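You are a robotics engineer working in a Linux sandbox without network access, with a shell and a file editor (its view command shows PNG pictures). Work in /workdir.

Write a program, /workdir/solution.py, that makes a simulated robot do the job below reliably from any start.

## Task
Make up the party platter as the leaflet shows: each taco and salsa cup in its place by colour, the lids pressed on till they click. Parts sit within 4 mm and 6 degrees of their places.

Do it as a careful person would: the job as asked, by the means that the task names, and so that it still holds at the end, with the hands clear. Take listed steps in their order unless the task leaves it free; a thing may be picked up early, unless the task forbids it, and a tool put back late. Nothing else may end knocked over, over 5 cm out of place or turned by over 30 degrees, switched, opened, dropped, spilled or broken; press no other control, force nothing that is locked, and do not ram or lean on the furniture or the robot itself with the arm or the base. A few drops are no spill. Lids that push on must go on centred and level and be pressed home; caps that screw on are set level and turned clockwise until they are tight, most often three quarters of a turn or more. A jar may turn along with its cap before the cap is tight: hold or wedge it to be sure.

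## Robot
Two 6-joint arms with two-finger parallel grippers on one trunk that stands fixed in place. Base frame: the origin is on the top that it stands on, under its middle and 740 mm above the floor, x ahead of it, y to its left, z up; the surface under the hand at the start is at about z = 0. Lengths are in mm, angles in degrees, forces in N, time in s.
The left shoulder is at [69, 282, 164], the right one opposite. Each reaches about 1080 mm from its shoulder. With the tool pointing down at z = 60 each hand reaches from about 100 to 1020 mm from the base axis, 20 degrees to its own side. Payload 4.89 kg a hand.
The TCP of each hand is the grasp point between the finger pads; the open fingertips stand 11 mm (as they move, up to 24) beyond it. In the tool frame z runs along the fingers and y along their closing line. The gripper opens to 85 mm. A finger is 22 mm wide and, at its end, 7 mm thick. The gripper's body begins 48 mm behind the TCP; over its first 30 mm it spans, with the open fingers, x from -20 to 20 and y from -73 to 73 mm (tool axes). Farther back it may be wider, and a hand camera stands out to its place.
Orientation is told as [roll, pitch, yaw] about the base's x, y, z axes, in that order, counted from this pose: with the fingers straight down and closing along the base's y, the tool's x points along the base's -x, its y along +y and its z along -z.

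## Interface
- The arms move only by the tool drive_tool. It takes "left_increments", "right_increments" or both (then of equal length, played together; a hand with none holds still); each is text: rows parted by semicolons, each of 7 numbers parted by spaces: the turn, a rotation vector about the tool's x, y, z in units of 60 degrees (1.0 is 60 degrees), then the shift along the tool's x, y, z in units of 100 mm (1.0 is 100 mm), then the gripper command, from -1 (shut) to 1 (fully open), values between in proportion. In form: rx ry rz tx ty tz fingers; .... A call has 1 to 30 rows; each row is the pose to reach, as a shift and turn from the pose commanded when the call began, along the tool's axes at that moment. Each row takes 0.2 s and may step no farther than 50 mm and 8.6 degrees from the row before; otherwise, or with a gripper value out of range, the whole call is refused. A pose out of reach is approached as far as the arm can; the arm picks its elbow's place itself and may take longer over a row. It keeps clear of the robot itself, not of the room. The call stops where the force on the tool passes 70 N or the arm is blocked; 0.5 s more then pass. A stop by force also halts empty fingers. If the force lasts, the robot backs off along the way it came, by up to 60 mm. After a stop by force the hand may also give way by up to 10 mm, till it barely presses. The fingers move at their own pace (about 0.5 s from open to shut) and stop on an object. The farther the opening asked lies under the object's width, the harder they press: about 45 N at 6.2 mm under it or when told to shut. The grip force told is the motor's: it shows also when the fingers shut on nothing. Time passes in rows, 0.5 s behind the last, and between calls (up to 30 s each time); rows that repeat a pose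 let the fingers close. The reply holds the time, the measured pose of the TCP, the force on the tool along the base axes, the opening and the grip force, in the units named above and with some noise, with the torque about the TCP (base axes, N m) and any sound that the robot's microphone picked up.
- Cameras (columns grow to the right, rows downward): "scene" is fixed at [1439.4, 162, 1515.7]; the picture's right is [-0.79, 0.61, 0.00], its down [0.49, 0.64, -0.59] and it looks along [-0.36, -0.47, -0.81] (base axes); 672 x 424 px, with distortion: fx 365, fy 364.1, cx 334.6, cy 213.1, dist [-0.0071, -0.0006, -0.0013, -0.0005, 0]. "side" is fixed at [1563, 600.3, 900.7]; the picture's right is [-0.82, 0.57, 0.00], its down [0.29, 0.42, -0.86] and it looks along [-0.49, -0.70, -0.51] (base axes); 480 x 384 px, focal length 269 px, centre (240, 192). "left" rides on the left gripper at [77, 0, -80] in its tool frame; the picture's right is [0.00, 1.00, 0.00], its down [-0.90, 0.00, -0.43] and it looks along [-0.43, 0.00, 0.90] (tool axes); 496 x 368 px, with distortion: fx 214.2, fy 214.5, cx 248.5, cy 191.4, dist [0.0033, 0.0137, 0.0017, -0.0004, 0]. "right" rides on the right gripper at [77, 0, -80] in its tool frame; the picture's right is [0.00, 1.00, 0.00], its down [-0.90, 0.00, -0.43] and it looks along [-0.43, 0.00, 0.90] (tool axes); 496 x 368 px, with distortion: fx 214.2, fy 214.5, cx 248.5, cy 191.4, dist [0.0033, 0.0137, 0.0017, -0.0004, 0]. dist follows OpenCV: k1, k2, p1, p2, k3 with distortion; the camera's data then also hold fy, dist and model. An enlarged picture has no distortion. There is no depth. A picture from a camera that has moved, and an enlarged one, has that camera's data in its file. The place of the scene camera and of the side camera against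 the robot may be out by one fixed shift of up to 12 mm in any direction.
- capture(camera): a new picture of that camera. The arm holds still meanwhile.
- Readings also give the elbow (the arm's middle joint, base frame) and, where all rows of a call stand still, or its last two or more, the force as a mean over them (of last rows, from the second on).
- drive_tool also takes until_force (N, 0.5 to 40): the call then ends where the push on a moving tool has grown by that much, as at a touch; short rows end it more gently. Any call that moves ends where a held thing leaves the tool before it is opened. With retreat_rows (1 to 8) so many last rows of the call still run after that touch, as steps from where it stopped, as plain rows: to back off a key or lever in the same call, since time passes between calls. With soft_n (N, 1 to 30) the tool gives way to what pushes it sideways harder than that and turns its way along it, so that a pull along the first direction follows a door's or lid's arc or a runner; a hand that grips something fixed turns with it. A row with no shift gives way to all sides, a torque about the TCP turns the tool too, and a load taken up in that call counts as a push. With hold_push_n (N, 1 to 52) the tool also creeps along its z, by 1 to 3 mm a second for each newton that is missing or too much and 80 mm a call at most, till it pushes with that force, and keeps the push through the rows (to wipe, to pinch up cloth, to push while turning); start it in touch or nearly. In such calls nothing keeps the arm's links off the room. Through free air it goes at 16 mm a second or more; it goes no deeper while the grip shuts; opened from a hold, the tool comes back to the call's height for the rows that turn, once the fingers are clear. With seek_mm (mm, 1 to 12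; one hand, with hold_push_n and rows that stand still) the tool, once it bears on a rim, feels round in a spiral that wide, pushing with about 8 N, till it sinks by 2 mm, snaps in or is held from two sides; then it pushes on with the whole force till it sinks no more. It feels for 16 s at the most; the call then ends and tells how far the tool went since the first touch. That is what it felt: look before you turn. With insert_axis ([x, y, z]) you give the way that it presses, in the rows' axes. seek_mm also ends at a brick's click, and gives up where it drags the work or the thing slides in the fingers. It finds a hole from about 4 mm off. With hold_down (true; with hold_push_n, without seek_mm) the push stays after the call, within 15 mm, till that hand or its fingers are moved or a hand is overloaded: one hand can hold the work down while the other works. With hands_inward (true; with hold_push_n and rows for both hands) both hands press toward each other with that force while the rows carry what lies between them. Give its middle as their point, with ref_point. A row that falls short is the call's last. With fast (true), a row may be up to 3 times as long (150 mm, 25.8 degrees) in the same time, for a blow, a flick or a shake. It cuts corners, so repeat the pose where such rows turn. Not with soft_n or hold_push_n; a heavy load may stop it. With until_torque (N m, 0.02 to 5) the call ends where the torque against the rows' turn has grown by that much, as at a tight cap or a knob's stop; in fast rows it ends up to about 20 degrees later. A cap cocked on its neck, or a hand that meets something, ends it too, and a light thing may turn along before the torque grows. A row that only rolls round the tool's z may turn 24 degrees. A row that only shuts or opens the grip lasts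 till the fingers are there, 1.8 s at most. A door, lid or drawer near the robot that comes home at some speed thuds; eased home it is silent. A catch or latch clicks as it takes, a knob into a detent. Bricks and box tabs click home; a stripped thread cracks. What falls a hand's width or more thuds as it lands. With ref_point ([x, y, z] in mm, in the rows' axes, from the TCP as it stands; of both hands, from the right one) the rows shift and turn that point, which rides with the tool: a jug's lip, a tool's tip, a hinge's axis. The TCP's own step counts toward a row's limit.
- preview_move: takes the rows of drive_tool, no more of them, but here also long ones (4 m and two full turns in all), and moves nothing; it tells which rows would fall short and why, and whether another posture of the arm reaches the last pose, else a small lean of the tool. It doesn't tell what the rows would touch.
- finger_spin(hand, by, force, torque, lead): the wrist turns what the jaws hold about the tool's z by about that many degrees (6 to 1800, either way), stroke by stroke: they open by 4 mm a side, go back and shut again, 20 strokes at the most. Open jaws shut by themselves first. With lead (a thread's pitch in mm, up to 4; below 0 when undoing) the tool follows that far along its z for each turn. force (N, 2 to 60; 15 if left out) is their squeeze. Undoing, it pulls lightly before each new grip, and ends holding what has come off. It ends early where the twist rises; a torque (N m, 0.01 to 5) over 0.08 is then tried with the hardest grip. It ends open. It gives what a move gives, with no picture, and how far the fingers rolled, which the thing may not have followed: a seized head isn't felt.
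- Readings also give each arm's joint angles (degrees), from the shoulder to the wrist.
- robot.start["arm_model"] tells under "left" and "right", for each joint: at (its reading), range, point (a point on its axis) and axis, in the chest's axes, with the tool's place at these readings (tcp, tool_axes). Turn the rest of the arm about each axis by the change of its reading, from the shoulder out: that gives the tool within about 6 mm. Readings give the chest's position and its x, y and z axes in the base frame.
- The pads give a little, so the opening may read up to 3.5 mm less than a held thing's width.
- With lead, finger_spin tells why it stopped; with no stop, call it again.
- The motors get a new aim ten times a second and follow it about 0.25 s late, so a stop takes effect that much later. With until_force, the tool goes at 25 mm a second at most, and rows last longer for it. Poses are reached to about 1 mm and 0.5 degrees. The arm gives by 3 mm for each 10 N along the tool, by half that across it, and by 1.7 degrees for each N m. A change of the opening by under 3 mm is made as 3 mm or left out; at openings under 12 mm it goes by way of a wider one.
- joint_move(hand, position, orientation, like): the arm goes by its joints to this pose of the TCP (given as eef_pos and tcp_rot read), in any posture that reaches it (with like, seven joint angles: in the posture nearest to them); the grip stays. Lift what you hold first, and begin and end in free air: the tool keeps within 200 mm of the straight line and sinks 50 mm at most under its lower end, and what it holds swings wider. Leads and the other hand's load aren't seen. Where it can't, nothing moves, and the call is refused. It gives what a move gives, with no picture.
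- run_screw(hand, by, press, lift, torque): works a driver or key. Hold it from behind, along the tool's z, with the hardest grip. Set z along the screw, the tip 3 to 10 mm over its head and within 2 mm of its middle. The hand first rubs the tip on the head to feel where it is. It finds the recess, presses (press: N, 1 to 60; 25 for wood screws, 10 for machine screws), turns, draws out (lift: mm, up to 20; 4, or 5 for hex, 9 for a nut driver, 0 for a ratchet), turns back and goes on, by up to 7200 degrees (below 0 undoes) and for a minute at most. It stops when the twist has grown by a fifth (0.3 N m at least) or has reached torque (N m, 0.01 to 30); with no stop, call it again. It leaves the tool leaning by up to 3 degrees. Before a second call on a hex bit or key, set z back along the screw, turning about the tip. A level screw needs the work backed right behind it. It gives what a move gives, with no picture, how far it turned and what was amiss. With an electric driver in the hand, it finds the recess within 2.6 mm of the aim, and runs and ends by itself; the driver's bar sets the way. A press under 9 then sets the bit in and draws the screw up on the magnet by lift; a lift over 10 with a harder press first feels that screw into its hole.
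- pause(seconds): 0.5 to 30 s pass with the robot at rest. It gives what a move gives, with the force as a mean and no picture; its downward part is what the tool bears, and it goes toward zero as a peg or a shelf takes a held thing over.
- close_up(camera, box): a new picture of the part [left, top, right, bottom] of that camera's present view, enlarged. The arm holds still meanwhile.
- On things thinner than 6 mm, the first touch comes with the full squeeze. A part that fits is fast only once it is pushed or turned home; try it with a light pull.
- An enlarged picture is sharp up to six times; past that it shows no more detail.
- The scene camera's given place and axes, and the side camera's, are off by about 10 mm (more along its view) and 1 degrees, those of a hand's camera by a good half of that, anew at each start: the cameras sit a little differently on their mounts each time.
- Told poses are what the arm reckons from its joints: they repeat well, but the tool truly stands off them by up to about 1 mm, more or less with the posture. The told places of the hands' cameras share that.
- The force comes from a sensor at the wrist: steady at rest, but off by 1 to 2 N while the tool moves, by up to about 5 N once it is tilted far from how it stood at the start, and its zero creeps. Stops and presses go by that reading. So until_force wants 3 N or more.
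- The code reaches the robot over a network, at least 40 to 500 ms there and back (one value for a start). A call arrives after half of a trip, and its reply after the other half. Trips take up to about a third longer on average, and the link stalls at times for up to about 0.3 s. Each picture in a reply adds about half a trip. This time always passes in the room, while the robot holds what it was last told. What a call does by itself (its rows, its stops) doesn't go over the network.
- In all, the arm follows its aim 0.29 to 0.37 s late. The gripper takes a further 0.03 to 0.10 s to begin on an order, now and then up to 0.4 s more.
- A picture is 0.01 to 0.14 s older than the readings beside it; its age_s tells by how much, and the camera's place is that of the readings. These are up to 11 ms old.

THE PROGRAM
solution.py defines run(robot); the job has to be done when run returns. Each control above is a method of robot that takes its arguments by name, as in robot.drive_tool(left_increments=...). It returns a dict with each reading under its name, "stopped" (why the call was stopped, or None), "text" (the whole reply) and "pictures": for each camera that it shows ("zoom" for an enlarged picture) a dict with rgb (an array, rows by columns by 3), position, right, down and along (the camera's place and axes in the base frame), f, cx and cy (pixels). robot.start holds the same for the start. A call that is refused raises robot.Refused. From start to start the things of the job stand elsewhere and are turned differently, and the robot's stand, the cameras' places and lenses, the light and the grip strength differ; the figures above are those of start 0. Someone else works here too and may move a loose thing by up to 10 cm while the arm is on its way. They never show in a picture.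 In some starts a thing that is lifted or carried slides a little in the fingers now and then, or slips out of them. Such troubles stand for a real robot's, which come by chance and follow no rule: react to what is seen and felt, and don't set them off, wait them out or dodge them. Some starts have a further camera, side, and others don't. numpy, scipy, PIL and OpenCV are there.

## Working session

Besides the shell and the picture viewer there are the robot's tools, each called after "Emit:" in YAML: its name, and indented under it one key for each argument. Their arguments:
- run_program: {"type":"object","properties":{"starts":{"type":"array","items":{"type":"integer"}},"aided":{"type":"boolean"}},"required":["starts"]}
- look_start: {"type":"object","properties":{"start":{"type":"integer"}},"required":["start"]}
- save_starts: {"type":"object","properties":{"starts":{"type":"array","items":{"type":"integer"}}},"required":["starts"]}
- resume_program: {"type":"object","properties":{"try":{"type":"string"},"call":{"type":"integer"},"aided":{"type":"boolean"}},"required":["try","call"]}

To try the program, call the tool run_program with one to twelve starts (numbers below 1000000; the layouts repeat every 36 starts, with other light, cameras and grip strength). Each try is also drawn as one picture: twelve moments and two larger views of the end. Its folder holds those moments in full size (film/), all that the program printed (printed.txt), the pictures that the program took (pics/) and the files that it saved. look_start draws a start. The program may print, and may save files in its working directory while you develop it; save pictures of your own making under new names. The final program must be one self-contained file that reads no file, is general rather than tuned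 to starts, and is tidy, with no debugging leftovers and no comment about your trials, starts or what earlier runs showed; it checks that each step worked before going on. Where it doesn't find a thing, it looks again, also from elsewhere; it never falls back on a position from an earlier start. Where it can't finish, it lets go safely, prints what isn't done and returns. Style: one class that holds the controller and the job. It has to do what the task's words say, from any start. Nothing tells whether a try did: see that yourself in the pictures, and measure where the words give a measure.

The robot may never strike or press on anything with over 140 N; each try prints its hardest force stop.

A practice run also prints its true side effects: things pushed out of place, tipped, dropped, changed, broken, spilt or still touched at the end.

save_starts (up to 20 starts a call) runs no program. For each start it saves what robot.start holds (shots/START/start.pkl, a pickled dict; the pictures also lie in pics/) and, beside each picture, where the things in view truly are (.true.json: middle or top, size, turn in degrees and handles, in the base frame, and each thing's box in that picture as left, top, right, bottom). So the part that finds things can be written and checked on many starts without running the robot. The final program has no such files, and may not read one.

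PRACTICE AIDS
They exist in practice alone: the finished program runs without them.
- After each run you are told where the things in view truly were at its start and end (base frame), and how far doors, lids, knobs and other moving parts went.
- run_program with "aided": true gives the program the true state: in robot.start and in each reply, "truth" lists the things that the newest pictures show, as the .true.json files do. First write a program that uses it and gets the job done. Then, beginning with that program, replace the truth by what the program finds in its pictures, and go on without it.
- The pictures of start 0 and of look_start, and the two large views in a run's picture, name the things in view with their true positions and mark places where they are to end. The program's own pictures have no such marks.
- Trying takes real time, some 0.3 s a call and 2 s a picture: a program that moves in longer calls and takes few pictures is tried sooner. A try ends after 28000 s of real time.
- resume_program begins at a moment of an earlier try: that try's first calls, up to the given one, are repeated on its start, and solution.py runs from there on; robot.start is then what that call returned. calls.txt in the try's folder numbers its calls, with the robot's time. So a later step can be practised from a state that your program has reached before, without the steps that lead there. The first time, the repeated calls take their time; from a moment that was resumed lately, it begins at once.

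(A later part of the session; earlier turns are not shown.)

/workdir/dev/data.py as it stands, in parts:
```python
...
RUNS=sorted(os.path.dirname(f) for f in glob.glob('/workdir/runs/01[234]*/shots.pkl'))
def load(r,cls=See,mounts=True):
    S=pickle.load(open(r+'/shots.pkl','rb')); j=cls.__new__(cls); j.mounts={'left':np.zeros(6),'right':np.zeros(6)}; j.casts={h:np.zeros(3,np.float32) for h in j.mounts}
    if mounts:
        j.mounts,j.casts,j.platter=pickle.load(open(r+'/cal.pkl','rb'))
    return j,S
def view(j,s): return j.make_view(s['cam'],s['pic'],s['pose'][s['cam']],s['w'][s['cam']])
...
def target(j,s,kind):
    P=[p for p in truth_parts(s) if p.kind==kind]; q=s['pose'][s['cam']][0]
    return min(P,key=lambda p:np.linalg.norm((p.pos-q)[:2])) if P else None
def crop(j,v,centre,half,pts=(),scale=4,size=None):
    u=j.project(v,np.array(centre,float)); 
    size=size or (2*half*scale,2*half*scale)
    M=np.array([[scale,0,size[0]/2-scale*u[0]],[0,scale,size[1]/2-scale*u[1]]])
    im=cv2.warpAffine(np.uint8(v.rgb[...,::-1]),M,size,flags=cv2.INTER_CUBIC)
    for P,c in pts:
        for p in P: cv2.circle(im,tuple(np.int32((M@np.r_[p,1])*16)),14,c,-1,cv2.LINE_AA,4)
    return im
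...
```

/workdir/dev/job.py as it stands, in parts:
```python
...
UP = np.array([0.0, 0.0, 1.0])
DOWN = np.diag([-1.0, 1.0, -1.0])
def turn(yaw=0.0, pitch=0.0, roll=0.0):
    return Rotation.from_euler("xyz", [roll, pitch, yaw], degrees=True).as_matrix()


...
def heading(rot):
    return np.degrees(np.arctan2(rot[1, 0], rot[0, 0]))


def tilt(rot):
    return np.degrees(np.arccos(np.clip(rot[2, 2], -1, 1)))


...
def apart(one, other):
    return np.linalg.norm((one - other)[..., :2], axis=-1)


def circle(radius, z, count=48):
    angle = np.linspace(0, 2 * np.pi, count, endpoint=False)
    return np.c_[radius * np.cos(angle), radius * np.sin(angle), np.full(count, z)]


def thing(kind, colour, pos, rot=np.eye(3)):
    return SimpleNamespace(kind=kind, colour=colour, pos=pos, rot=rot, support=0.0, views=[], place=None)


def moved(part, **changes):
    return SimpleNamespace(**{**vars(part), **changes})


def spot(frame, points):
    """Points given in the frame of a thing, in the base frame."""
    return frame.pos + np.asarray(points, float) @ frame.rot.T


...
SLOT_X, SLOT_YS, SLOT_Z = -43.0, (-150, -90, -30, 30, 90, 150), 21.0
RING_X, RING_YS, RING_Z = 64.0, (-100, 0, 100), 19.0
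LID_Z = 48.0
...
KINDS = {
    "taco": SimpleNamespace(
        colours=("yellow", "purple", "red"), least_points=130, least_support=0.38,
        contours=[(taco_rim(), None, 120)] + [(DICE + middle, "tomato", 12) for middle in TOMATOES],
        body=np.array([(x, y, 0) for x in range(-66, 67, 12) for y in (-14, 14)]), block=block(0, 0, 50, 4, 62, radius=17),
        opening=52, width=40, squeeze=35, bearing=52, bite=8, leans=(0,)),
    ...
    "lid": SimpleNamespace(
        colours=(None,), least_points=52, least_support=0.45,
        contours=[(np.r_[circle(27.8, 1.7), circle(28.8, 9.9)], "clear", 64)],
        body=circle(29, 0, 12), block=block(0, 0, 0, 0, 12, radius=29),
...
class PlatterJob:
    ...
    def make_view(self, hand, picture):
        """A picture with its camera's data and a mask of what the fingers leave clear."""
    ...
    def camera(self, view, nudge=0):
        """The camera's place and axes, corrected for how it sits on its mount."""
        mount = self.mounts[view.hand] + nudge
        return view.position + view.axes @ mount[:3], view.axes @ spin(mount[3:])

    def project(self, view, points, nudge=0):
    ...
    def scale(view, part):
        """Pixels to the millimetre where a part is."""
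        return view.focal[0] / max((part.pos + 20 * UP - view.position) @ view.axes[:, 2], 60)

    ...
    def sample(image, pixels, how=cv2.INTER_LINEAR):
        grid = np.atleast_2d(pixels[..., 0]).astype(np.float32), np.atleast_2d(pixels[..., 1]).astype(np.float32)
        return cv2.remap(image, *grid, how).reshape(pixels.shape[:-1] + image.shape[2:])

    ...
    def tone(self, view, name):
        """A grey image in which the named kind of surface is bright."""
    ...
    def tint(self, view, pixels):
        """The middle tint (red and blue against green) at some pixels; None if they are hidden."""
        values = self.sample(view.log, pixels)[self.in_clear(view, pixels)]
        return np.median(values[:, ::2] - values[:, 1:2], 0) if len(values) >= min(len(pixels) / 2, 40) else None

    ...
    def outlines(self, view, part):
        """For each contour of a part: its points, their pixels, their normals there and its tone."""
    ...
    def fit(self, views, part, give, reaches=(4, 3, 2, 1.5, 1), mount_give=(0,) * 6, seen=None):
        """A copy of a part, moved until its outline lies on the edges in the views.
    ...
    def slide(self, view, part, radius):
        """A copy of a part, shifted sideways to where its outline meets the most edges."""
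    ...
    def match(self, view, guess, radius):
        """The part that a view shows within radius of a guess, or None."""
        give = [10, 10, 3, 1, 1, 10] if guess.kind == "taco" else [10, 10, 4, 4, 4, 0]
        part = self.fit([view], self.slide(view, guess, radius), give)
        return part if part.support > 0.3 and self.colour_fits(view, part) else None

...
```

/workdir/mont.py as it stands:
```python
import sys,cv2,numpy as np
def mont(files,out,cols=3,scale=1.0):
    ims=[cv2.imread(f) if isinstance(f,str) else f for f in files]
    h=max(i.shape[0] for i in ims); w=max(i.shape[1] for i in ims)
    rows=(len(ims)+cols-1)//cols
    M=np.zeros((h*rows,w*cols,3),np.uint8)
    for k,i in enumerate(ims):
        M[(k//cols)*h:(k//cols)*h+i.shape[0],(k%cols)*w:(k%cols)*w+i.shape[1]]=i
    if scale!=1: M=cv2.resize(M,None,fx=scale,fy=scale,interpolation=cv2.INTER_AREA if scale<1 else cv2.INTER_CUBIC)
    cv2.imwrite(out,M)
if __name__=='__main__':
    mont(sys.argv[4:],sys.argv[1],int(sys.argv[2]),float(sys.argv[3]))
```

```bash
cd /workdir && sed -n 151,250p runs/015_start1/log.txt | cut -c1-200; python3 - <<'E'
import pickle
L=pickle.load(open('runs/015_start1/rec.pkl','rb'))
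print([(i,o['heard']) for i,(k,kw,o) in enumerate(L) if o.get('heard')])
for i in (316,319,321,324,331,334,336,339):
    o=L[i][2]; print(i,o.get('right_eef_pos'),[(t['centre'],t.get('tilt')) for t in o.get('truth') or [] if 'lid' in t['name'] and t['centre'][1]<50])
E
```

```text
339 seated True [-0.7 -0.1  0. ]
348 press True [(83.7, 2), (83.5, 8), (83.3, 14), (83.2, 19), (82.1, 24)]
351   locate lid None True [161 245   9] d0.3 s0.86 T4 err[ 0.2 -0.1 -2.6] T4/0
353   locate lid None True [160 245  11] d0.8 s0.92 T7 err[-0.4 -0.1 -0.5] T6/0
356   locate lid None True [161 245  12] d0.9 s0.92 T0 err[-0.2 -0.1  0.9] T0/0
357 grip left yaw 0 lean 0 cost 33 w 58.1 f 18.5 [-0.8 -0.  22.3]
359   down left [172 100  12] True dz 0.2 True
362   locate lid None True [172 100  12] d0.5 s0.85 T0 err[ 0.1 -0.5  0.4] T0/0
362 seated False [112.   96.3 -36.1]
365   locate lid None True [171 100  12] d0.9 s0.79 T0 err[-0.8 -0.5  0.4] T0/0
367   locate lid None True [171 100  12] d0.2 s0.92 T0 err[-1.  -0.4  0.6] T0/0
370   locate lid None True [171 100  12] d0.2 s0.87 T0 err[-1.1 -0.2  0.5] T0/0
371 grip right yaw 0 lean 0 cost -12 w 57.6 f 18.2 [ 0.   0.  21.2]
373   held [ 1.  -0.2 -0.1] err[-1.7 -0.2  0.7] T0/0
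373   platter True [-0.  -0.1  0. ] s0.57
375   down right [64  0 48] True dz 0.6 True
378   locate lid None True [64  0 48] d0.3 s0.83 T5 err[-1.8  0.   0. ] T5/0
378 seated False [-0.4  0.1 -0.5]
380   locate lid None True [65  0 46] d0.9 s0.77 T3 err[-1.1  0.2 -1.5] T3/0
382   locate lid None True [65 -1 44] d0.7 s0.78 T1 err[-0.7  0.1 -3.3] T1/0
385   locate lid None True [65 -1 48] d0.4 s0.73 T0 err[-0.5  0.   0.6] T0/0
386 grip right yaw -30 lean 0 cost -7 w 58.1 f 17.8 [ 0.4  0.  17.1]
388   held [ 0.9 -0.1  0.2] err[-0.7  0.6 -0.3] T0/1
388   platter True [ 0.2 -0.   0. ] s0.57
390   down right [64  0 48] True dz -0.1 True
393   locate lid None True [66 -1 47] d1.4 s0.88 T8 err[-1.3 -0.9 -0.8] T7/0
393 seated False [ 1.5 -0.2 -1.2]
395   locate lid None True [65 -1 47] d0.1 s0.85 T8 err[-1.4 -0.8 -0.9] T7/0
397   locate lid None True [64  0 48] d1.2 s0.69 T0 err[-1.7 -0.8  0.6] T0/0
400   locate lid None True [63  0 48] d0.9 s0.80 T2 err[-2.9 -0.7  0.9] T2/0
401 grip right yaw -0 lean 0 cost -11 w 58.1 f 18.1 [ 1.1  0.  20.5]
403   held [ 0.8 -0.3 -0.7] err[-2.4 -0.3  0.9] T0/0
403   platter True [ 0.1 -0.   0. ] s0.56
405   down right [64  0 48] True dz 1.1 True
408   locate lid None True [65  0 48] d0.9 s0.74 T0 err[-1.3 -0.5  0.5] T0/0
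408 seated True [0.6 0.3 0. ]
415 press True [(83.6, 2), (83.3, 8), (82.3, 12)]
418   locate lid None True [157 361   9] d0.2 s0.88 T4 err[ 0.2 -0.9 -2.1] T4/0
420   locate lid None True [156 361  12] d0.5 s0.84 T0 err[-0.2 -0.8  0.5] T0/0
423   locate lid None True [157 361  12] d0.2 s0.89 T0 err[-0.  -0.9  0.9] T0/0
424 grip left yaw -15 lean 0 cost 34 w 57.6 f 16.6 [-0.2 -0.  20.9]
426   down left [172 140  12] True dz 0.5 True
429   locate lid None True [172 140  12] d0.4 s0.82 T0 err[ 0.  -0.5  0.4] T0/0
429 seated False [108.   35.4 -36.1]
432   locate lid None True [171 140  12] d0.5 s0.82 T0 err[-0.5 -0.6  0.4] T0/0
434   locate lid None True [171 140  12] d0.2 s0.90 T0 err[-0.7 -0.6  0.6] T0/0
437   locate lid None True [171 140  12] d0.1 s0.86 T0 err[-0.7 -0.5  0.6] T0/0
438 grip right yaw 0 lean 0 cost -12 w 57.6 f 18.5 [-0.1 -0.  20.9]
440   held [ 0.7 -0.3 -0.8] err[-2.2 -0.3  0.9] T0/0
440   platter True [0.3 0.  0. ] s0.61
442   down right [ 65 101  48] True dz 1.8 True
445   locate lid None True [ 65 101  48] d0.6 s0.76 T0 err[-0.9  0.1  0.5] T0/0
445 seated True [ 0. -0.  0.]
452 press True [(83.8, 2), (83.5, 6), (82.4, 11)]
454   locate taco yellow True [ -43 -150   21] d0.1 s0.81 T0 err[-0.8 -0.4 -0.1] T0/0 y-0
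454 seated True [-0.5 -0.3 -0.1]
454   locate taco purple True [-43 -90  21] d0.4 s0.63 T0 err[-0.2 -0.7  0. ] T0/0 y-1
454 seated True [-0.1 -0.6  0. ]
454   locate lid None True [  64 -100   48] d0.1 s0.52 T0 err[-0.4 -0.5  1.5] T0/0
454 seated True [-0.8 -0.1 -0. ]
456   locate taco yellow True [-43  29  21] d0.2 s0.82 T0 err[-0.9 -0.5  0.1] T0/0 y-0
456 seated True [-0.3 -1.3  0.1]
456   locate taco red True [-43 -30  21] d0.2 s0.81 T0 err[-0.2 -0.7 -0.1] T0/0 y-0
456 seated True [-0.3 -0.6 -0.1]
456   locate lid None False [65  0 48] d0.0 s0.74 T0 err[-1.3  0.5  1.5] T0/0
458   locate lid None True [62 -1 47] d2.4 s0.70 T10 err[-2.6 -0.2 -0.1] T10/0
458 seated False [-1.7  0.  -1.5]
460   locate taco red True [-44 150  21] d0.1 s0.78 T0 err[-0.9 -0.3  0.2] T0/0 y-0
460 seated True [-0.7 -0.   0.2]
460   locate taco purple True [-43  90  21] d0.2 s0.65 T0 err[-0.9 -0.6 -0. ] T0/0 y-1
460 seated True [-0.4 -0.4 -0. ]
460   locate lid None False [ 65 101  48] d0.0 s0.76 T0 err[0.1 0.1 1.5] T0/0
462   locate lid None True [ 62 101  47] d3.2 s0.64 T12 err[-2.  -0.4  0.1] T12/0
462 seated False [-3.2  0.2 -1.2]
464   locate lid None True [66  0 45] d3.4 s0.74 T7 err[-1.1  0.2 -1.8] T7/0
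466   locate lid None True [66  0 44] d0.5 s0.79 T10 err[-1.   0.1 -2.3] T10/0
468   locate lid None True [64 -1 48] d2.5 s0.69 T0 err[-2.2 -0.2  1.4] T0/0
470   locate lid None True [64 -1 48] d0.7 s0.72 T0 err[-1.5 -0.   1.3] T0/0
472   locate lid None True [64 -1 48] d0.1 s0.75 T0 err[-1.7  0.   1.4] T0/0
475   locate lid None True [63  0 48] d1.1 s0.72 T0 err[-2.7  0.4  1.6] T0/0
476 grip right yaw 0 lean 0 cost -12 w 57.2 f 16.9 [ 1.2  0.  20.7]
478   held [0. 0. 0.] err[-1.  -0.4  2. ] T0/61
478   platter True [ 0.1 -0.2  0. ] s0.58
480   down right [64  0 48] True dz 3.7 True
483   locate lid None True [63  0 45] d1.3 s0.80 T18 err[-1.8 -0.6 -1.4] T18/0
483 seated False [-0.8  0.1 -2.6]
485   locate lid None True [61  0 49] d2.6 s0.70 T12 err[-1.  -0.8  1.9] T12/0
487   locate lid None True [61  0 48] d0.9 s0.77 T0 err[-1.5 -0.6  1.4] T0/0
489   locate lid None True [62  0 48] d0.1 s0.73 T0 err[-1.4 -0.6  1.5] T0/0
491   locate lid None True [62  0 48] d0.1 s0.70 T0 err[-1.3 -0.7  1.4] T0/0
494   locate lid None True [61  0 48] d0.9 s0.72 T0 err[-2.3 -0.5  1.6] T0/0
495 grip right yaw 0 lean 0 cost -12 w 57.2 f 18.3 [ 1. -0. 21.]
497   held [0. 0. 0.] err[-3.4  0.3 -1.3] T0/50
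497   platter True [-0.1 -0.1  0. ] s0.59
499   down right [64  0 48] True dz 6.2 True
502   locate lid None True [60 -3 49] d5.2 s0.50 T30 err[-13.3  -1.1  -2.2] T30/52
502 seated False [-4.3 -2.6  1.2]
504   locate lid None True [61 -3 46] d1.3 s0.48 T28 err[-11.5  -1.3  -5. ] T28/52
504 seated False [-3.  -2.6 -1.7]
506   locate lid None True [61 -3 45] d0.2 s0.52 T28 err[-11.7  -1.2  -6.2] T28/52
[(347, 'snap'), (414, 'snap'), (451, 'snap')]
316 None [([677.0, 33.0, 18.0], 0)]
319 None [([622.0, -159.0, 66.0], 0)]
321 [559.3, -155.7, 69.0] [([560.0, -156.0, 55.0], 0)]
324 None [([559.0, -155.0, 54.0], 0)]
331 None [([559.0, -155.0, 54.0], 0)]
334 None [([623.0, -158.0, 65.0], 7)]
336 [559.2, -156.4, 70.2] [([561.0, -156.0, 56.0], 4)]
339 None [([558.0, -156.0, 54.0], 0)]
```

```bash
cd /workdir
cd dev && cat > t11.py <<'E'
from data import *
ims=[]
for r,tags in ((RUNS[8],None),(RUNS[10],None),(RUNS[3],None)):
    j,S=load(r)
    for tag in('hover_lid','pre_lid','held_lid','after_lid'):
        s=[s for s in S if s['tag']==tag and s['cam']=='right'][0]
        if tag=='held_lid': s=[s for s in S if s['tag']==tag and s['cam']=='left'][0]
        v=view(j,s); p=target(j,s,'lid')
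        sc=330/(64*j.scale(v,p))
        ims.append(crop(j,v,p.pos+6*UP,0,[(j.project(v,p.pos+circle(29,0,16)),(0,0,255)),(j.project(v,p.pos+circle(29,12,16)),(255,0,0))],sc,(380,380)))
mont(ims,'/workdir/v/a.png',4,1)
E
python3 t11.py
```

```text
(no output)
```

View /workdir/v/a.png

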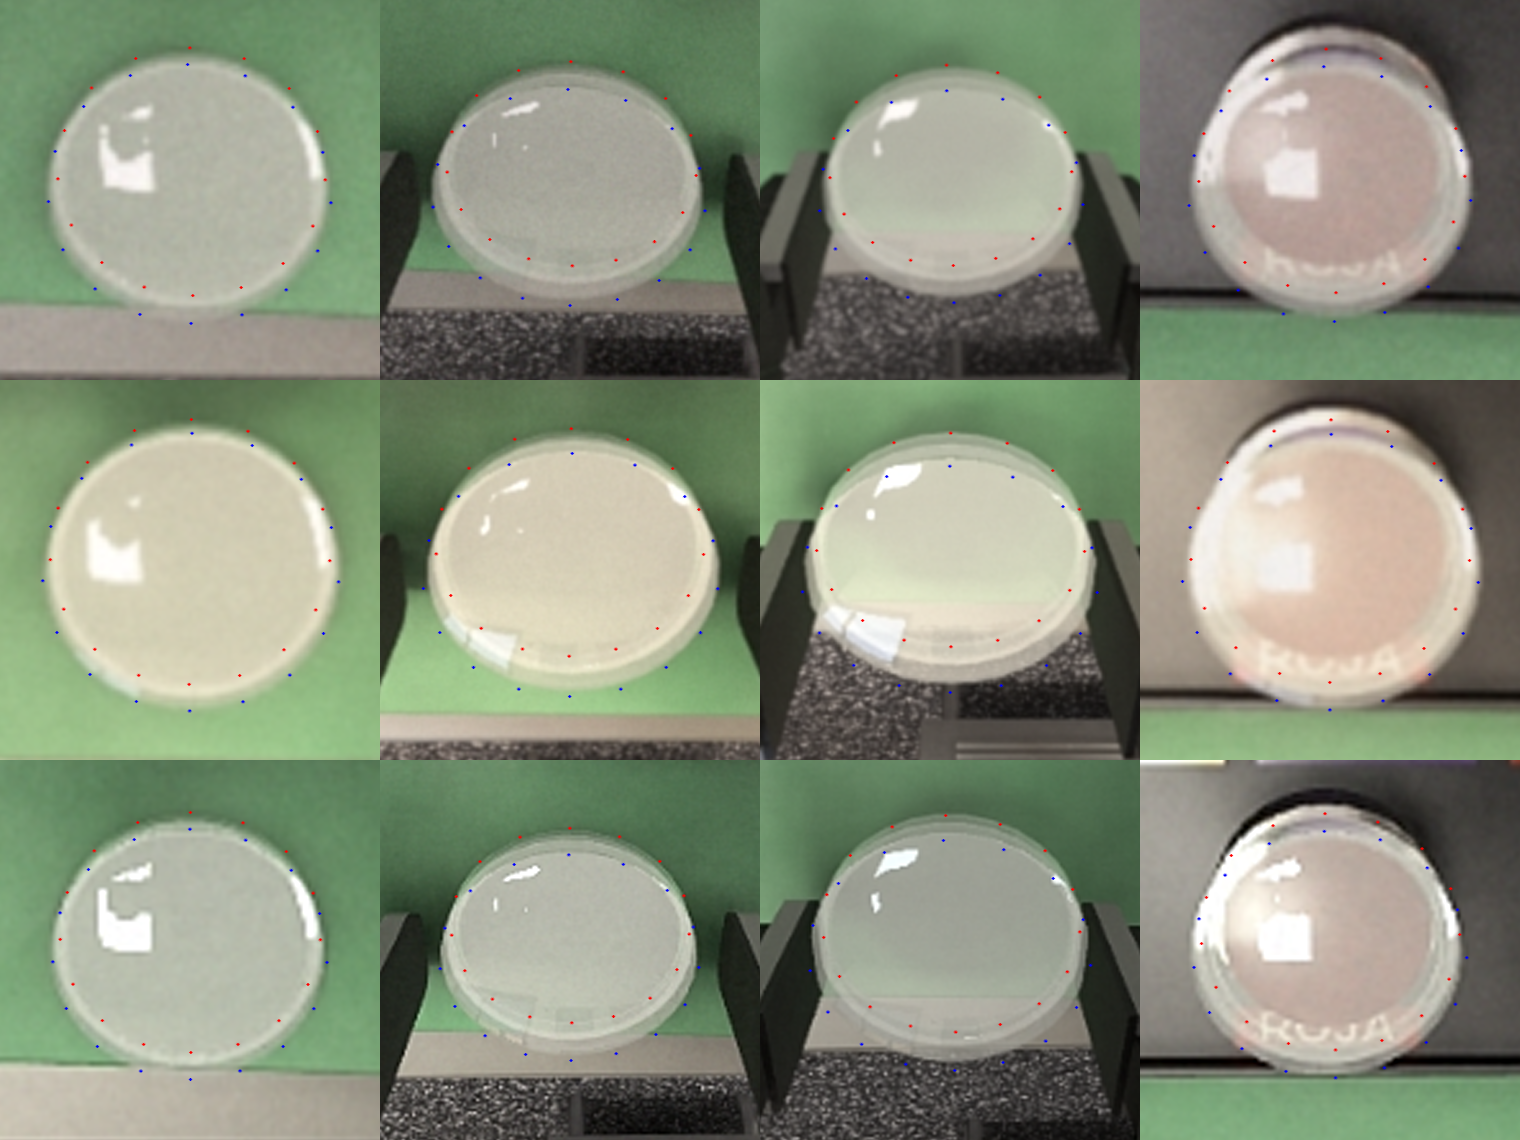

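```bash
cd /workdir/dev && cat > data.py <<'E'
import pickle,glob,numpy as np,os,sys
import job
from job import *
sys.path.append('/workdir')
from mont import mont
np.set_printoptions(precision=2,suppress=True,linewidth=200)
RUNS=sorted(os.path.dirname(f) for f in glob.glob('/workdir/runs/01[234]*/shots.pkl'))
def load(r):
    S=pickle.load(open(r+'/shots.pkl','rb')); j=PlatterJob.__new__(PlatterJob)
    j.mounts,j.casts,p=pickle.load(open(r+'/cal.pkl','rb')); j.platter=j.station=thing('platter',None,p.pos,p.rot)
    j.poses,j.widths,j.lenses,j.parts={}, {}, {}, []
    j.places=[SimpleNamespace(kind=k,colour=c,offset=o,pos=spot(j.platter,o)) for k,c,o in [('taco',c,(SLOT_X,y,SLOT_Z)) for c,y in zip(['yellow','purple','red']*2,SLOT_YS)]+[('cup',c,(RING_X,y,RING_Z)) for c,y in zip(['red','green','white'],RING_YS)]+[('lid',None,(RING_X,y,LID_Z)) for y in RING_YS]]
    return j,S
def view(j,s):
    h=s['cam']; j.poses[h]=s['pose'][h]; j.widths[h]=s['w'][h]; j.lenses[h]=(s['pic']['position']-s['pose'][h][0])@s['pose'][h][1]
    return j.make_view(h,s['pic'])
def truth_parts(s):
    out=[]
    for t in s['truth'] or []:
        n=t['name']
        k='taco' if n.endswith('taco') else 'lid' if 'lid' in n else 'cup' if 'cup' in n else None
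        if not k: continue
        h={'taco':28.5,'cup':16.5,'lid':6}[k]
        p=thing(k,n.split()[0] if k!='lid' else None,np.array(t['centre'])-[0,0,h+.5*(k!='lid')],turn(t['yaw']-90) if k=='taco' else np.eye(3)); p.tilt=t.get('tilt',0); p.centre=np.array(t['centre']); out.append(p)
    return out
def target(j,s,kind):
    P=[p for p in truth_parts(s) if p.kind==kind]; q=s['pose'][s['cam']][0]
    return min(P,key=lambda p:np.linalg.norm((p.pos-q)[:2])) if P else None
def crop(j,v,centre,half,pts=(),scale=4,size=None):
    u=j.project(v,np.array(centre,float)); 
    size=size or (2*half*scale,2*half*scale)
    M=np.array([[scale,0,size[0]/2-scale*u[0]],[0,scale,size[1]/2-scale*u[1]]])
    im=cv2.warpAffine(np.uint8(v.rgb[...,::-1]),M,size,flags=cv2.INTER_CUBIC)
    for P,c in pts:
        for p in P: cv2.circle(im,tuple(np.int32((M@np.r_[p,1])*16)),14,c,-1,cv2.LINE_AA,4)
    return im
E
cat > t12.py <<'E'
from data import *
import collections
# mean radial profiles at near / side / far, as radius at z=6
prof=collections.defaultdict(list); rr=np.arange(20,38,.25)
for r in RUNS:
    j,S=load(r)
    for s in S:
        if s['tag'] not in('hover_lid','pre_lid'): continue
        p=target(j,s,'lid'); tool=s['pose'][s['cam']]
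        if not p or p.tilt>1 or abs(p.pos[2]-12)>1 or apart(p.pos,tool[0])>4: continue
        v=view(j,s); T=j.tone(v,'clear'); cam=j.camera(v)[0]; a0=np.arctan2(*(p.pos-cam)[1::-1])
        for name,a in(('far',0),('near',np.pi),('sideA',np.pi/2),('sideB',-np.pi/2)):
            A=a0+a+np.linspace(-.3,.3,9); P=p.pos+np.stack([np.outer(np.cos(A),rr),np.outer(np.sin(A),rr),np.full((9,len(rr)),6)],-1)
            val=j.sample(T,j.project(v,P),cv2.INTER_CUBIC).mean(0)
            prof[s['tag'],name].append(-np.gradient(val)/ (np.ptp(val)+1e-6))
        prof[s['tag'],'tan'].append(np.full(len(rr),apart(p.pos,cam)/(cam[2]-p.pos[2]-6)))
im=np.full((600,1440,3),255,np.uint8)
for k,L in prof.items():
    m=np.mean(L,0)
    if k[1]=='tan': print(k,m[0],cam[2]); continue
    pk=[(rr[i],round(m[i],3)) for i in range(1,len(m)-1) if abs(m[i])>abs(m[i-1]) and abs(m[i])>=abs(m[i+1]) and abs(m[i])>.008]
    print(k,len(L),[(float(a),float(b)) for a,b in pk])
E
python3 t12.py
```

```text
('hover_lid', 'far') 86 [(25.0, -0.019999999552965164), (28.0, 0.06300000101327896), (31.0, 0.024000000208616257)]
('hover_lid', 'near') 86 [(29.0, 0.08100000023841858)]
('hover_lid', 'sideA') 86 [(25.25, -0.029999999329447746), (28.75, 0.0860000029206276)]
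('hover_lid', 'sideB') 86 [(26.0, -0.013000000268220901), (29.0, 0.07999999821186066)]
('hover_lid', 'tan') 0.4272885850920225 117.31353269707839
('pre_lid', 'far') 83 [(21.5, -0.010999999940395355), (25.0, -0.017000000923871994), (27.75, 0.041999999433755875), (33.0, 0.0430000014603138)]
('pre_lid', 'near') 83 [(26.75, 0.02800000086426735), (30.25, 0.06800000369548798)]
('pre_lid', 'sideA') 83 [(26.0, -0.010999999940395355), (29.5, 0.06800000369548798), (35.25, 0.017999999225139618)]
('pre_lid', 'sideB') 83 [(25.75, -0.009999999776482582), (29.25, 0.07699999958276749), (35.25, 0.012000000104308128)]
('pre_lid', 'tan') 0.8012204903143253 117.31353269707839
```

```bash
cd /workdir/dev && cat > t13.py <<'E'
from data import *
import collections
rng=np.random.default_rng(0)
C=[]
for r in RUNS:
    j,S=load(r)
    for i,s in enumerate(S):
        if not s['tag'].endswith('_lid') or s['tag'].startswith('hover2'): continue
        p=target(j,s,'lid'); tool=s['pose'][s['cam']]
        if not p or apart(p.pos,tool[0])>6 or p.tilt>5: continue
        when=s['tag'][:-4]; v=view(j,s); j.tone(v,'clear'); v.rgb=v.log=None
        C.append((j,v,p,when,'cup' if s['cam']=='right' and when in('held','after') else 'steel' if p.pos[2]<5 else 'board',turn(heading(tool[1]@DOWN)),rng.uniform(-1,1,3)))
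def ev(contours,name):
    KINDS['lid'].contours=contours; E=collections.defaultdict(list)
    for j,v,p,when,bg,R,n in C:
        if when=='held':
            if bg=='cup': continue
            f=j.fit([v],moved(p,pos=p.pos+n*[2,1,2]),[2,1.2,2,1,1,0],(3,2,1.5,1)); g=f
        else:
            f=j.fit([v],j.slide(v,moved(p,pos=p.pos+n*[6,6,0]),12),[10,10,.3,0,0,0]); g=j.fit([v],f,[10,10,6,10,10,0])
        E[when,bg].append(np.r_[(f.pos-p.pos)@R,f.support,tilt(g.rot),g.support-f.support])
    print(name)
    for k in sorted(E):
        A=np.array(E[k]); print('  %-20s'%str(k),'mean',A[:,:3].mean(0),'sd',A[:,:3].std(0),'max',abs(A[:,:2]).max(0),'sup',np.percentile(A[:,3],[0,50]),'tilt',np.percentile(A[:,4],[50,100]).round(0),'gain %.2f'%A[:,5].max())
two=lambda a,b,c,d:[(circle(a,b),'clear',48),(circle(c,d),'clear',48)]
if __name__=='__main__':
    ev(KINDS['lid'].contours,'old')
    ev(two(28.6,4.6,28.8,10.5),'two')
    ev([(np.r_[circle(28.6,3.8),circle(28.8,11)],'clear',64)],'hull')
    ev([(np.r_[circle(28.6,3.8),circle(28.8,11)],'clear',64),(circle(28.2,6.5),'clear',48)],'hull+disc')
E
time python3 t13.py
```

```text
old
  ('after', 'board')   mean [-0.19 -0.21 -0.04] sd [0.48 0.49 0.02] max [1.11 1.36] sup [0.63 0.74] tilt [7. 8.] gain 0.31
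  ('after', 'cup')     mean [-1.12  0.25  0.  ] sd [1.39 0.67 0.03] max [3.71 1.54] sup [0.47 0.72] tilt [ 3. 10.] gain 0.16
  ('held', 'board')    mean [-0.7  -0.17  0.5 ] sd [1.51 0.47 1.3 ] max [3.31 1.29] sup [0.44 0.76] tilt [1. 1.] gain 0.00
  ('hover', 'board')   mean [-0.37 -0.07 -0.04] sd [0.65 0.49 0.03] max [2.09 1.35] sup [0.57 0.75] tilt [6. 8.] gain 0.38
  ('hover', 'steel')   mean [ 0.14 -0.28 -0.04] sd [0.8  0.14 0.01] max [1.2 0.5] sup [0.5  0.61] tilt [6. 8.] gain 0.42
  ('pre', 'board')     mean [-0.51  0.16  0.11] sd [0.62 0.53 0.13] max [1.86 1.57] sup [0.8  0.92] tilt [1. 3.] gain 0.09
  ('pre', 'steel')     mean [-0.28  0.23 -0.08] sd [0.31 0.68 0.19] max [0.64 1.36] sup [0.88 0.9 ] tilt [0. 1.] gain 0.04
two
  ('after', 'board')   mean [-0.16 -0.2   0.03] sd [0.46 0.49 0.02] max [0.93 1.35] sup [0.53 0.63] tilt [5. 6.] gain 0.14
  ('after', 'cup')     mean [-0.6   0.25  0.04] sd [0.61 0.64 0.02] max [2.05 1.57] sup [0.5  0.63] tilt [ 3. 12.] gain 0.15
  ('held', 'board')    mean [-0.75 -0.12  0.54] sd [0.82 0.48 1.05] max [2.29 1.2 ] sup [0.54 0.71] tilt [0. 2.] gain 0.00
  ('hover', 'board')   mean [-0.37 -0.08  0.01] sd [0.7  0.52 0.02] max [2.1 1.4] sup [0.53 0.63] tilt [5. 7.] gain 0.16
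  ('hover', 'steel')   mean [ 0.53  0.02 -0.02] sd [0.27 0.5  0.01] max [0.96 0.82] sup [0.57 0.65] tilt [4. 5.] gain 0.08
  ('pre', 'board')     mean [-0.65  0.16  0.03] sd [0.6  0.53 0.08] max [2.08 1.55] sup [0.68 0.75] tilt [1. 6.] gain 0.09
  ('pre', 'steel')     mean [-0.37  0.22 -0.03] sd [0.21 0.73 0.08] max [0.57 1.44] sup [0.74 0.75] tilt [1. 1.] gain 0.03
hull
  ('after', 'board')   mean [ 0.12 -0.19 -0.08] sd [0.5  0.49 0.03] max [1.64 1.37] sup [0.53 0.63] tilt [8. 9.] gain 0.43
  ('after', 'cup')     mean [-2.29  0.35 -0.03] sd [1.65 0.74 0.04] max [5.25 2.01] sup [0.45 0.64] tilt [ 3. 12.] gain 0.23
  ('held', 'board')    mean [-0.23 -0.11 -0.67] sd [1.1  0.49 0.94] max [3.35 1.3 ] sup [0.5  0.74] tilt [1. 1.] gain 0.00
  ('hover', 'board')   mean [-0.07 -0.03 -0.07] sd [0.62 0.5  0.03] max [1.69 1.37] sup [0.49 0.66] tilt [7. 9.] gain 0.45
  ('hover', 'steel')   mean [ 0.7  -0.27 -0.02] sd [0.61 0.19 0.01] max [1.38 0.47] sup [0.45 0.5 ] tilt [8. 8.] gain 0.46
  ('pre', 'board')     mean [-0.64  0.15 -0.38] sd [0.63 0.52 0.1 ] max [1.88 1.57] sup [0.59 0.85] tilt [1. 2.] gain 0.37
  ('pre', 'steel')     mean [-0.41  0.21 -0.45] sd [0.45 0.67 0.12] max [0.95 1.33] sup [0.58 0.76] tilt [1. 2.] gain 0.34
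hull+disc
  ('after', 'board')   mean [-0.3  -0.15 -0.03] sd [0.52 0.51 0.02] max [1.29 1.34] sup [0.57 0.64] tilt [3. 4.] gain 0.06
  ('after', 'cup')     mean [-0.7   0.2  -0.01] sd [0.58 0.64 0.03] max [2.21 1.48] sup [0.49 0.66] tilt [ 1. 10.] gain 0.07
  ('held', 'board')    mean [-0.6  -0.17 -0.08] sd [0.92 0.48 1.38] max [1.98 1.26] sup [0.54 0.78] tilt [1. 1.] gain 0.00
  ('hover', 'board')   mean [-0.36 -0.04 -0.02] sd [0.61 0.53 0.02] max [2.01 1.41] sup [0.57 0.64] tilt [4. 7.] gain 0.08
  ('hover', 'steel')   mean [ 0.23  0.02 -0.06] sd [0.35 0.51 0.01] max [0.76 0.83] sup [0.51 0.6 ] tilt [2. 4.] gain 0.07
  ('pre', 'board')     mean [-1.12  0.16 -0.16] sd [0.68 0.53 0.14] max [2.61 1.56] sup [0.66 0.76] tilt [1. 3.] gain 0.10
  ('pre', 'steel')     mean [-1.1   0.22 -0.28] sd [0.44 0.69 0.03] max [1.6  1.36] sup [0.66 0.72] tilt [1. 1.] gain 0.11
real	0m18.436s
user	0m18.119s
sys	0m0.495s
```

```bash
cd /workdir/dev && cat > t14.py <<'E'
from t13 import *
ev(two(28.5,4.6,28.6,9.5),'two 9.5')
ev(two(28.5,4,28.6,9),'two 4/9')
ev([(np.r_[circle(28.3,3.2),circle(28.8,10.6)],'clear',64),(circle(28.2,5.7),'clear',48)],'hull+disc b')
ev([(np.r_[circle(28.3,3.2),circle(28.8,10.6)],'clear',64),(circle(28.4,5.3),'clear',64)],'hull+disc c')
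E
python3 t14.py | grep -v steel
```

```text
two 9.5
  ('after', 'board')   mean [-0.27 -0.22  0.08] sd [0.46 0.49 0.04] max [1.12 1.34] sup [0.59 0.65] tilt [4. 5.] gain 0.18
  ('after', 'cup')     mean [-0.03  0.32  0.12] sd [0.69 0.65 0.03] max [2.27 1.74] sup [0.45 0.6 ] tilt [ 1. 10.] gain 0.20
  ('held', 'board')    mean [-1.11 -0.11  1.15] sd [0.86 0.47 1.78] max [2.96 1.2 ] sup [0.51 0.84] tilt [0. 2.] gain 0.00
  ('hover', 'board')   mean [-0.49 -0.11  0.06] sd [0.74 0.52 0.04] max [2.42 1.36] sup [0.58 0.64] tilt [4. 6.] gain 0.21
  ('pre', 'board')     mean [-0.63  0.17  0.58] sd [0.63 0.55 0.14] max [2.01 1.6 ] sup [0.45 0.79] tilt [0. 4.] gain 0.33
two 4/9
  ('after', 'board')   mean [-0.17 -0.22  0.08] sd [0.47 0.49 0.04] max [0.98 1.34] sup [0.56 0.61] tilt [4. 5.] gain 0.23
  ('after', 'cup')     mean [0.25 0.34 0.12] sd [0.77 0.65 0.03] max [2.15 1.77] sup [0.42 0.56] tilt [ 2. 10.] gain 0.21
  ('held', 'board')    mean [-0.88 -0.11  1.21] sd [1.1  0.48 1.9 ] max [2.79 1.28] sup [0.65 0.82] tilt [0. 2.] gain 0.00
  ('hover', 'board')   mean [-0.41 -0.12  0.06] sd [0.75 0.52 0.04] max [2.34 1.34] sup [0.56 0.62] tilt [5. 7.] gain 0.23
  ('pre', 'board')     mean [-0.43  0.17  0.63] sd [0.71 0.55 0.19] max [2.25 1.61] sup [0.3 0.7] tilt [0. 4.] gain 0.45
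hull+disc b
  ('after', 'board')   mean [-0.26 -0.15  0.01] sd [0.49 0.51 0.01] max [1.16 1.23] sup [0.57 0.67] tilt [3. 5.] gain 0.06
  ('after', 'cup')     mean [-0.58  0.2   0.02] sd [0.78 0.64 0.03] max [3.7  1.53] sup [0.47 0.63] tilt [ 2. 13.] gain 0.15
  ('held', 'board')    mean [-1.07 -0.16  0.69] sd [0.85 0.5  1.31] max [2.18 1.33] sup [0.5  0.78] tilt [1. 1.] gain 0.00
  ('hover', 'board')   mean [-0.43 -0.04  0.01] sd [0.65 0.52 0.02] max [2.08 1.46] sup [0.57 0.66] tilt [4. 7.] gain 0.07
  ('pre', 'board')     mean [-0.96  0.17  0.05] sd [0.64 0.53 0.12] max [2.17 1.59] sup [0.7  0.76] tilt [1. 3.] gain 0.06
hull+disc c
  ('after', 'board')   mean [-0.17 -0.17  0.04] sd [0.5  0.5  0.02] max [1.32 1.33] sup [0.62 0.72] tilt [1. 3.] gain 0.05
  ('after', 'cup')     mean [-0.48  0.2   0.03] sd [0.81 0.65 0.04] max [3.67 1.65] sup [0.47 0.63] tilt [ 3. 14.] gain 0.18
  ('held', 'board')    mean [-1.16 -0.11  0.79] sd [0.87 0.47 1.34] max [2.32 1.39] sup [0.57 0.74] tilt [1. 2.] gain 0.00
  ('hover', 'board')   mean [-0.33 -0.04  0.03] sd [0.64 0.52 0.02] max [2.01 1.41] sup [0.62 0.71] tilt [2. 5.] gain 0.09
  ('pre', 'board')     mean [-0.97  0.17  0.1 ] sd [0.6  0.53 0.12] max [2.27 1.59] sup [0.7  0.78] tilt [1. 2.] gain 0.08
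```

```bash
cd /workdir/dev && python3 - <<'E'
s=open('job.py').read()
def rep(a,b):
    global s
    assert s.count(a)==1,(a,s.count(a))
    s=s.replace(a,b)
rep('''[(np.r_[circle(27.8, 1.7), circle(28.8, 9.9)], "clear", 64)]''','''[(circle(28.6, 4.6), "clear", 48), (circle(28.8, 10.5), "clear", 48)]''')
rep('least_points=52, least_support=0.45','least_points=78, least_support=0.4')
open('job.py','w').write(s)
E
cat > t15.py <<'E'
from data import *
import collections
rng=np.random.default_rng(0)
T=collections.defaultdict(list); F=collections.defaultdict(list); FL=collections.defaultdict(list); TI=collections.defaultdict(list); AB=collections.defaultdict(list)
for r in RUNS:
    j,S=load(r)
    for i,s in enumerate(S):
        if '_' not in s['tag']: continue
        when,k=s['tag'].split('_'); v=view(j,s); p=target(j,s,k)
        if when=='held' and s['cam']=='right':
            f=j.fit([v],j.platter,[5,5,0,0,0,1]); T[k].append((f.support,apart(f.pos,j.platter.pos)))
            for _ in range(2):
                a=rng.uniform(0,7); q=moved(j.platter,pos=j.platter.pos+rng.uniform(8,100)*np.array([np.cos(a),np.sin(a),0])); f=j.fit([v],q,[5,5,0,0,0,1]); F[k].append((f.support,apart(f.pos,q.pos)))
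        if not p or apart(p.pos,s['pose'][s['cam']][0])>6 or p.tilt>3 or when=='held': continue
        if k=='taco':
            a,b=(j.fit([v],moved(p,rot=p.rot@turn(f)),[10,10,.7,0,0,10]).support for f in(0,180)); FL[when].append(a-b)
        else:
            _,px,n,_=next(j.outlines(v,p)); t=j.tint(v,px-7*j.scale(v,p)*n)
            if t is not None: TI[k,p.colour,'cup' if p.pos[2]>40 else ''].append(np.linalg.norm(t))
        if when=='hover':
            for _ in range(2):
                a=rng.uniform(0,7); q=moved(p,pos=p.pos+rng.uniform(25,70)*np.array([np.cos(a),np.sin(a),0])); f=j.match(v,q,12)
                if not f or all(apart(f.pos,o.pos)>6 for o in truth_parts(s)): AB[k].append(f.support if f else 0)
for k in T:
    A,B=np.array(T[k]),np.array(F[k]); print('platter',k,'true sup',np.percentile(A[:,0],[0,5,50]),'shift max %.1f'%A[:,1].max(),'false sup',np.percentile(B[:,0],[50,90,100]),'false&d<2',np.percentile(B[B[:,1]<2,0],[50,90,100]),(B[:,1]<2).mean())
for k in FL: print('flip',k,np.percentile(FL[k],[0,5,50]))
for k in TI: print('tint',k,np.percentile(TI[k],[0,50,95,100]))
for k in AB: print('absent',k,np.percentile(AB[k],[50,90,97,100]))
E
time python3 t15.py
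```

```text
platter taco true sup [0.16 0.18 0.26] shift max 2.4 false sup [0.06 0.12 0.36] false&d<2 [0.06 0.09 0.13] 0.42592592592592593
platter cup true sup [0.38 0.39 0.45] shift max 0.9 false sup [0.06 0.12 0.22] false&d<2 [0.06 0.09 0.2 ] 0.3113207547169811
platter lid true sup [0.32 0.33 0.38] shift max 0.7 false sup [0.06 0.11 0.19] false&d<2 [0.04 0.08 0.14] 0.3627450980392157
flip hover [0.19 0.2  0.22]
flip pre [0.11 0.14 0.17]
flip after [0.13 0.18 0.21]
tint ('cup', 'red', '') [0.79 0.93 1.04 1.08]
tint ('cup', 'green', '') [0.67 0.82 0.93 0.96]
tint ('cup', 'white', '') [0.01 0.04 0.12 0.17]
tint ('lid', None, '') [0.04 0.07 0.08 0.08]
tint ('lid', None, 'cup') [0.02 0.06 0.07 0.09]
absent taco [0. 0. 0. 0.]
absent cup [0.   0.   0.   0.45]
absent lid [0.   0.   0.3  0.39]
real	0m28.289s
user	0m27.981s
sys	0m0.438s
```

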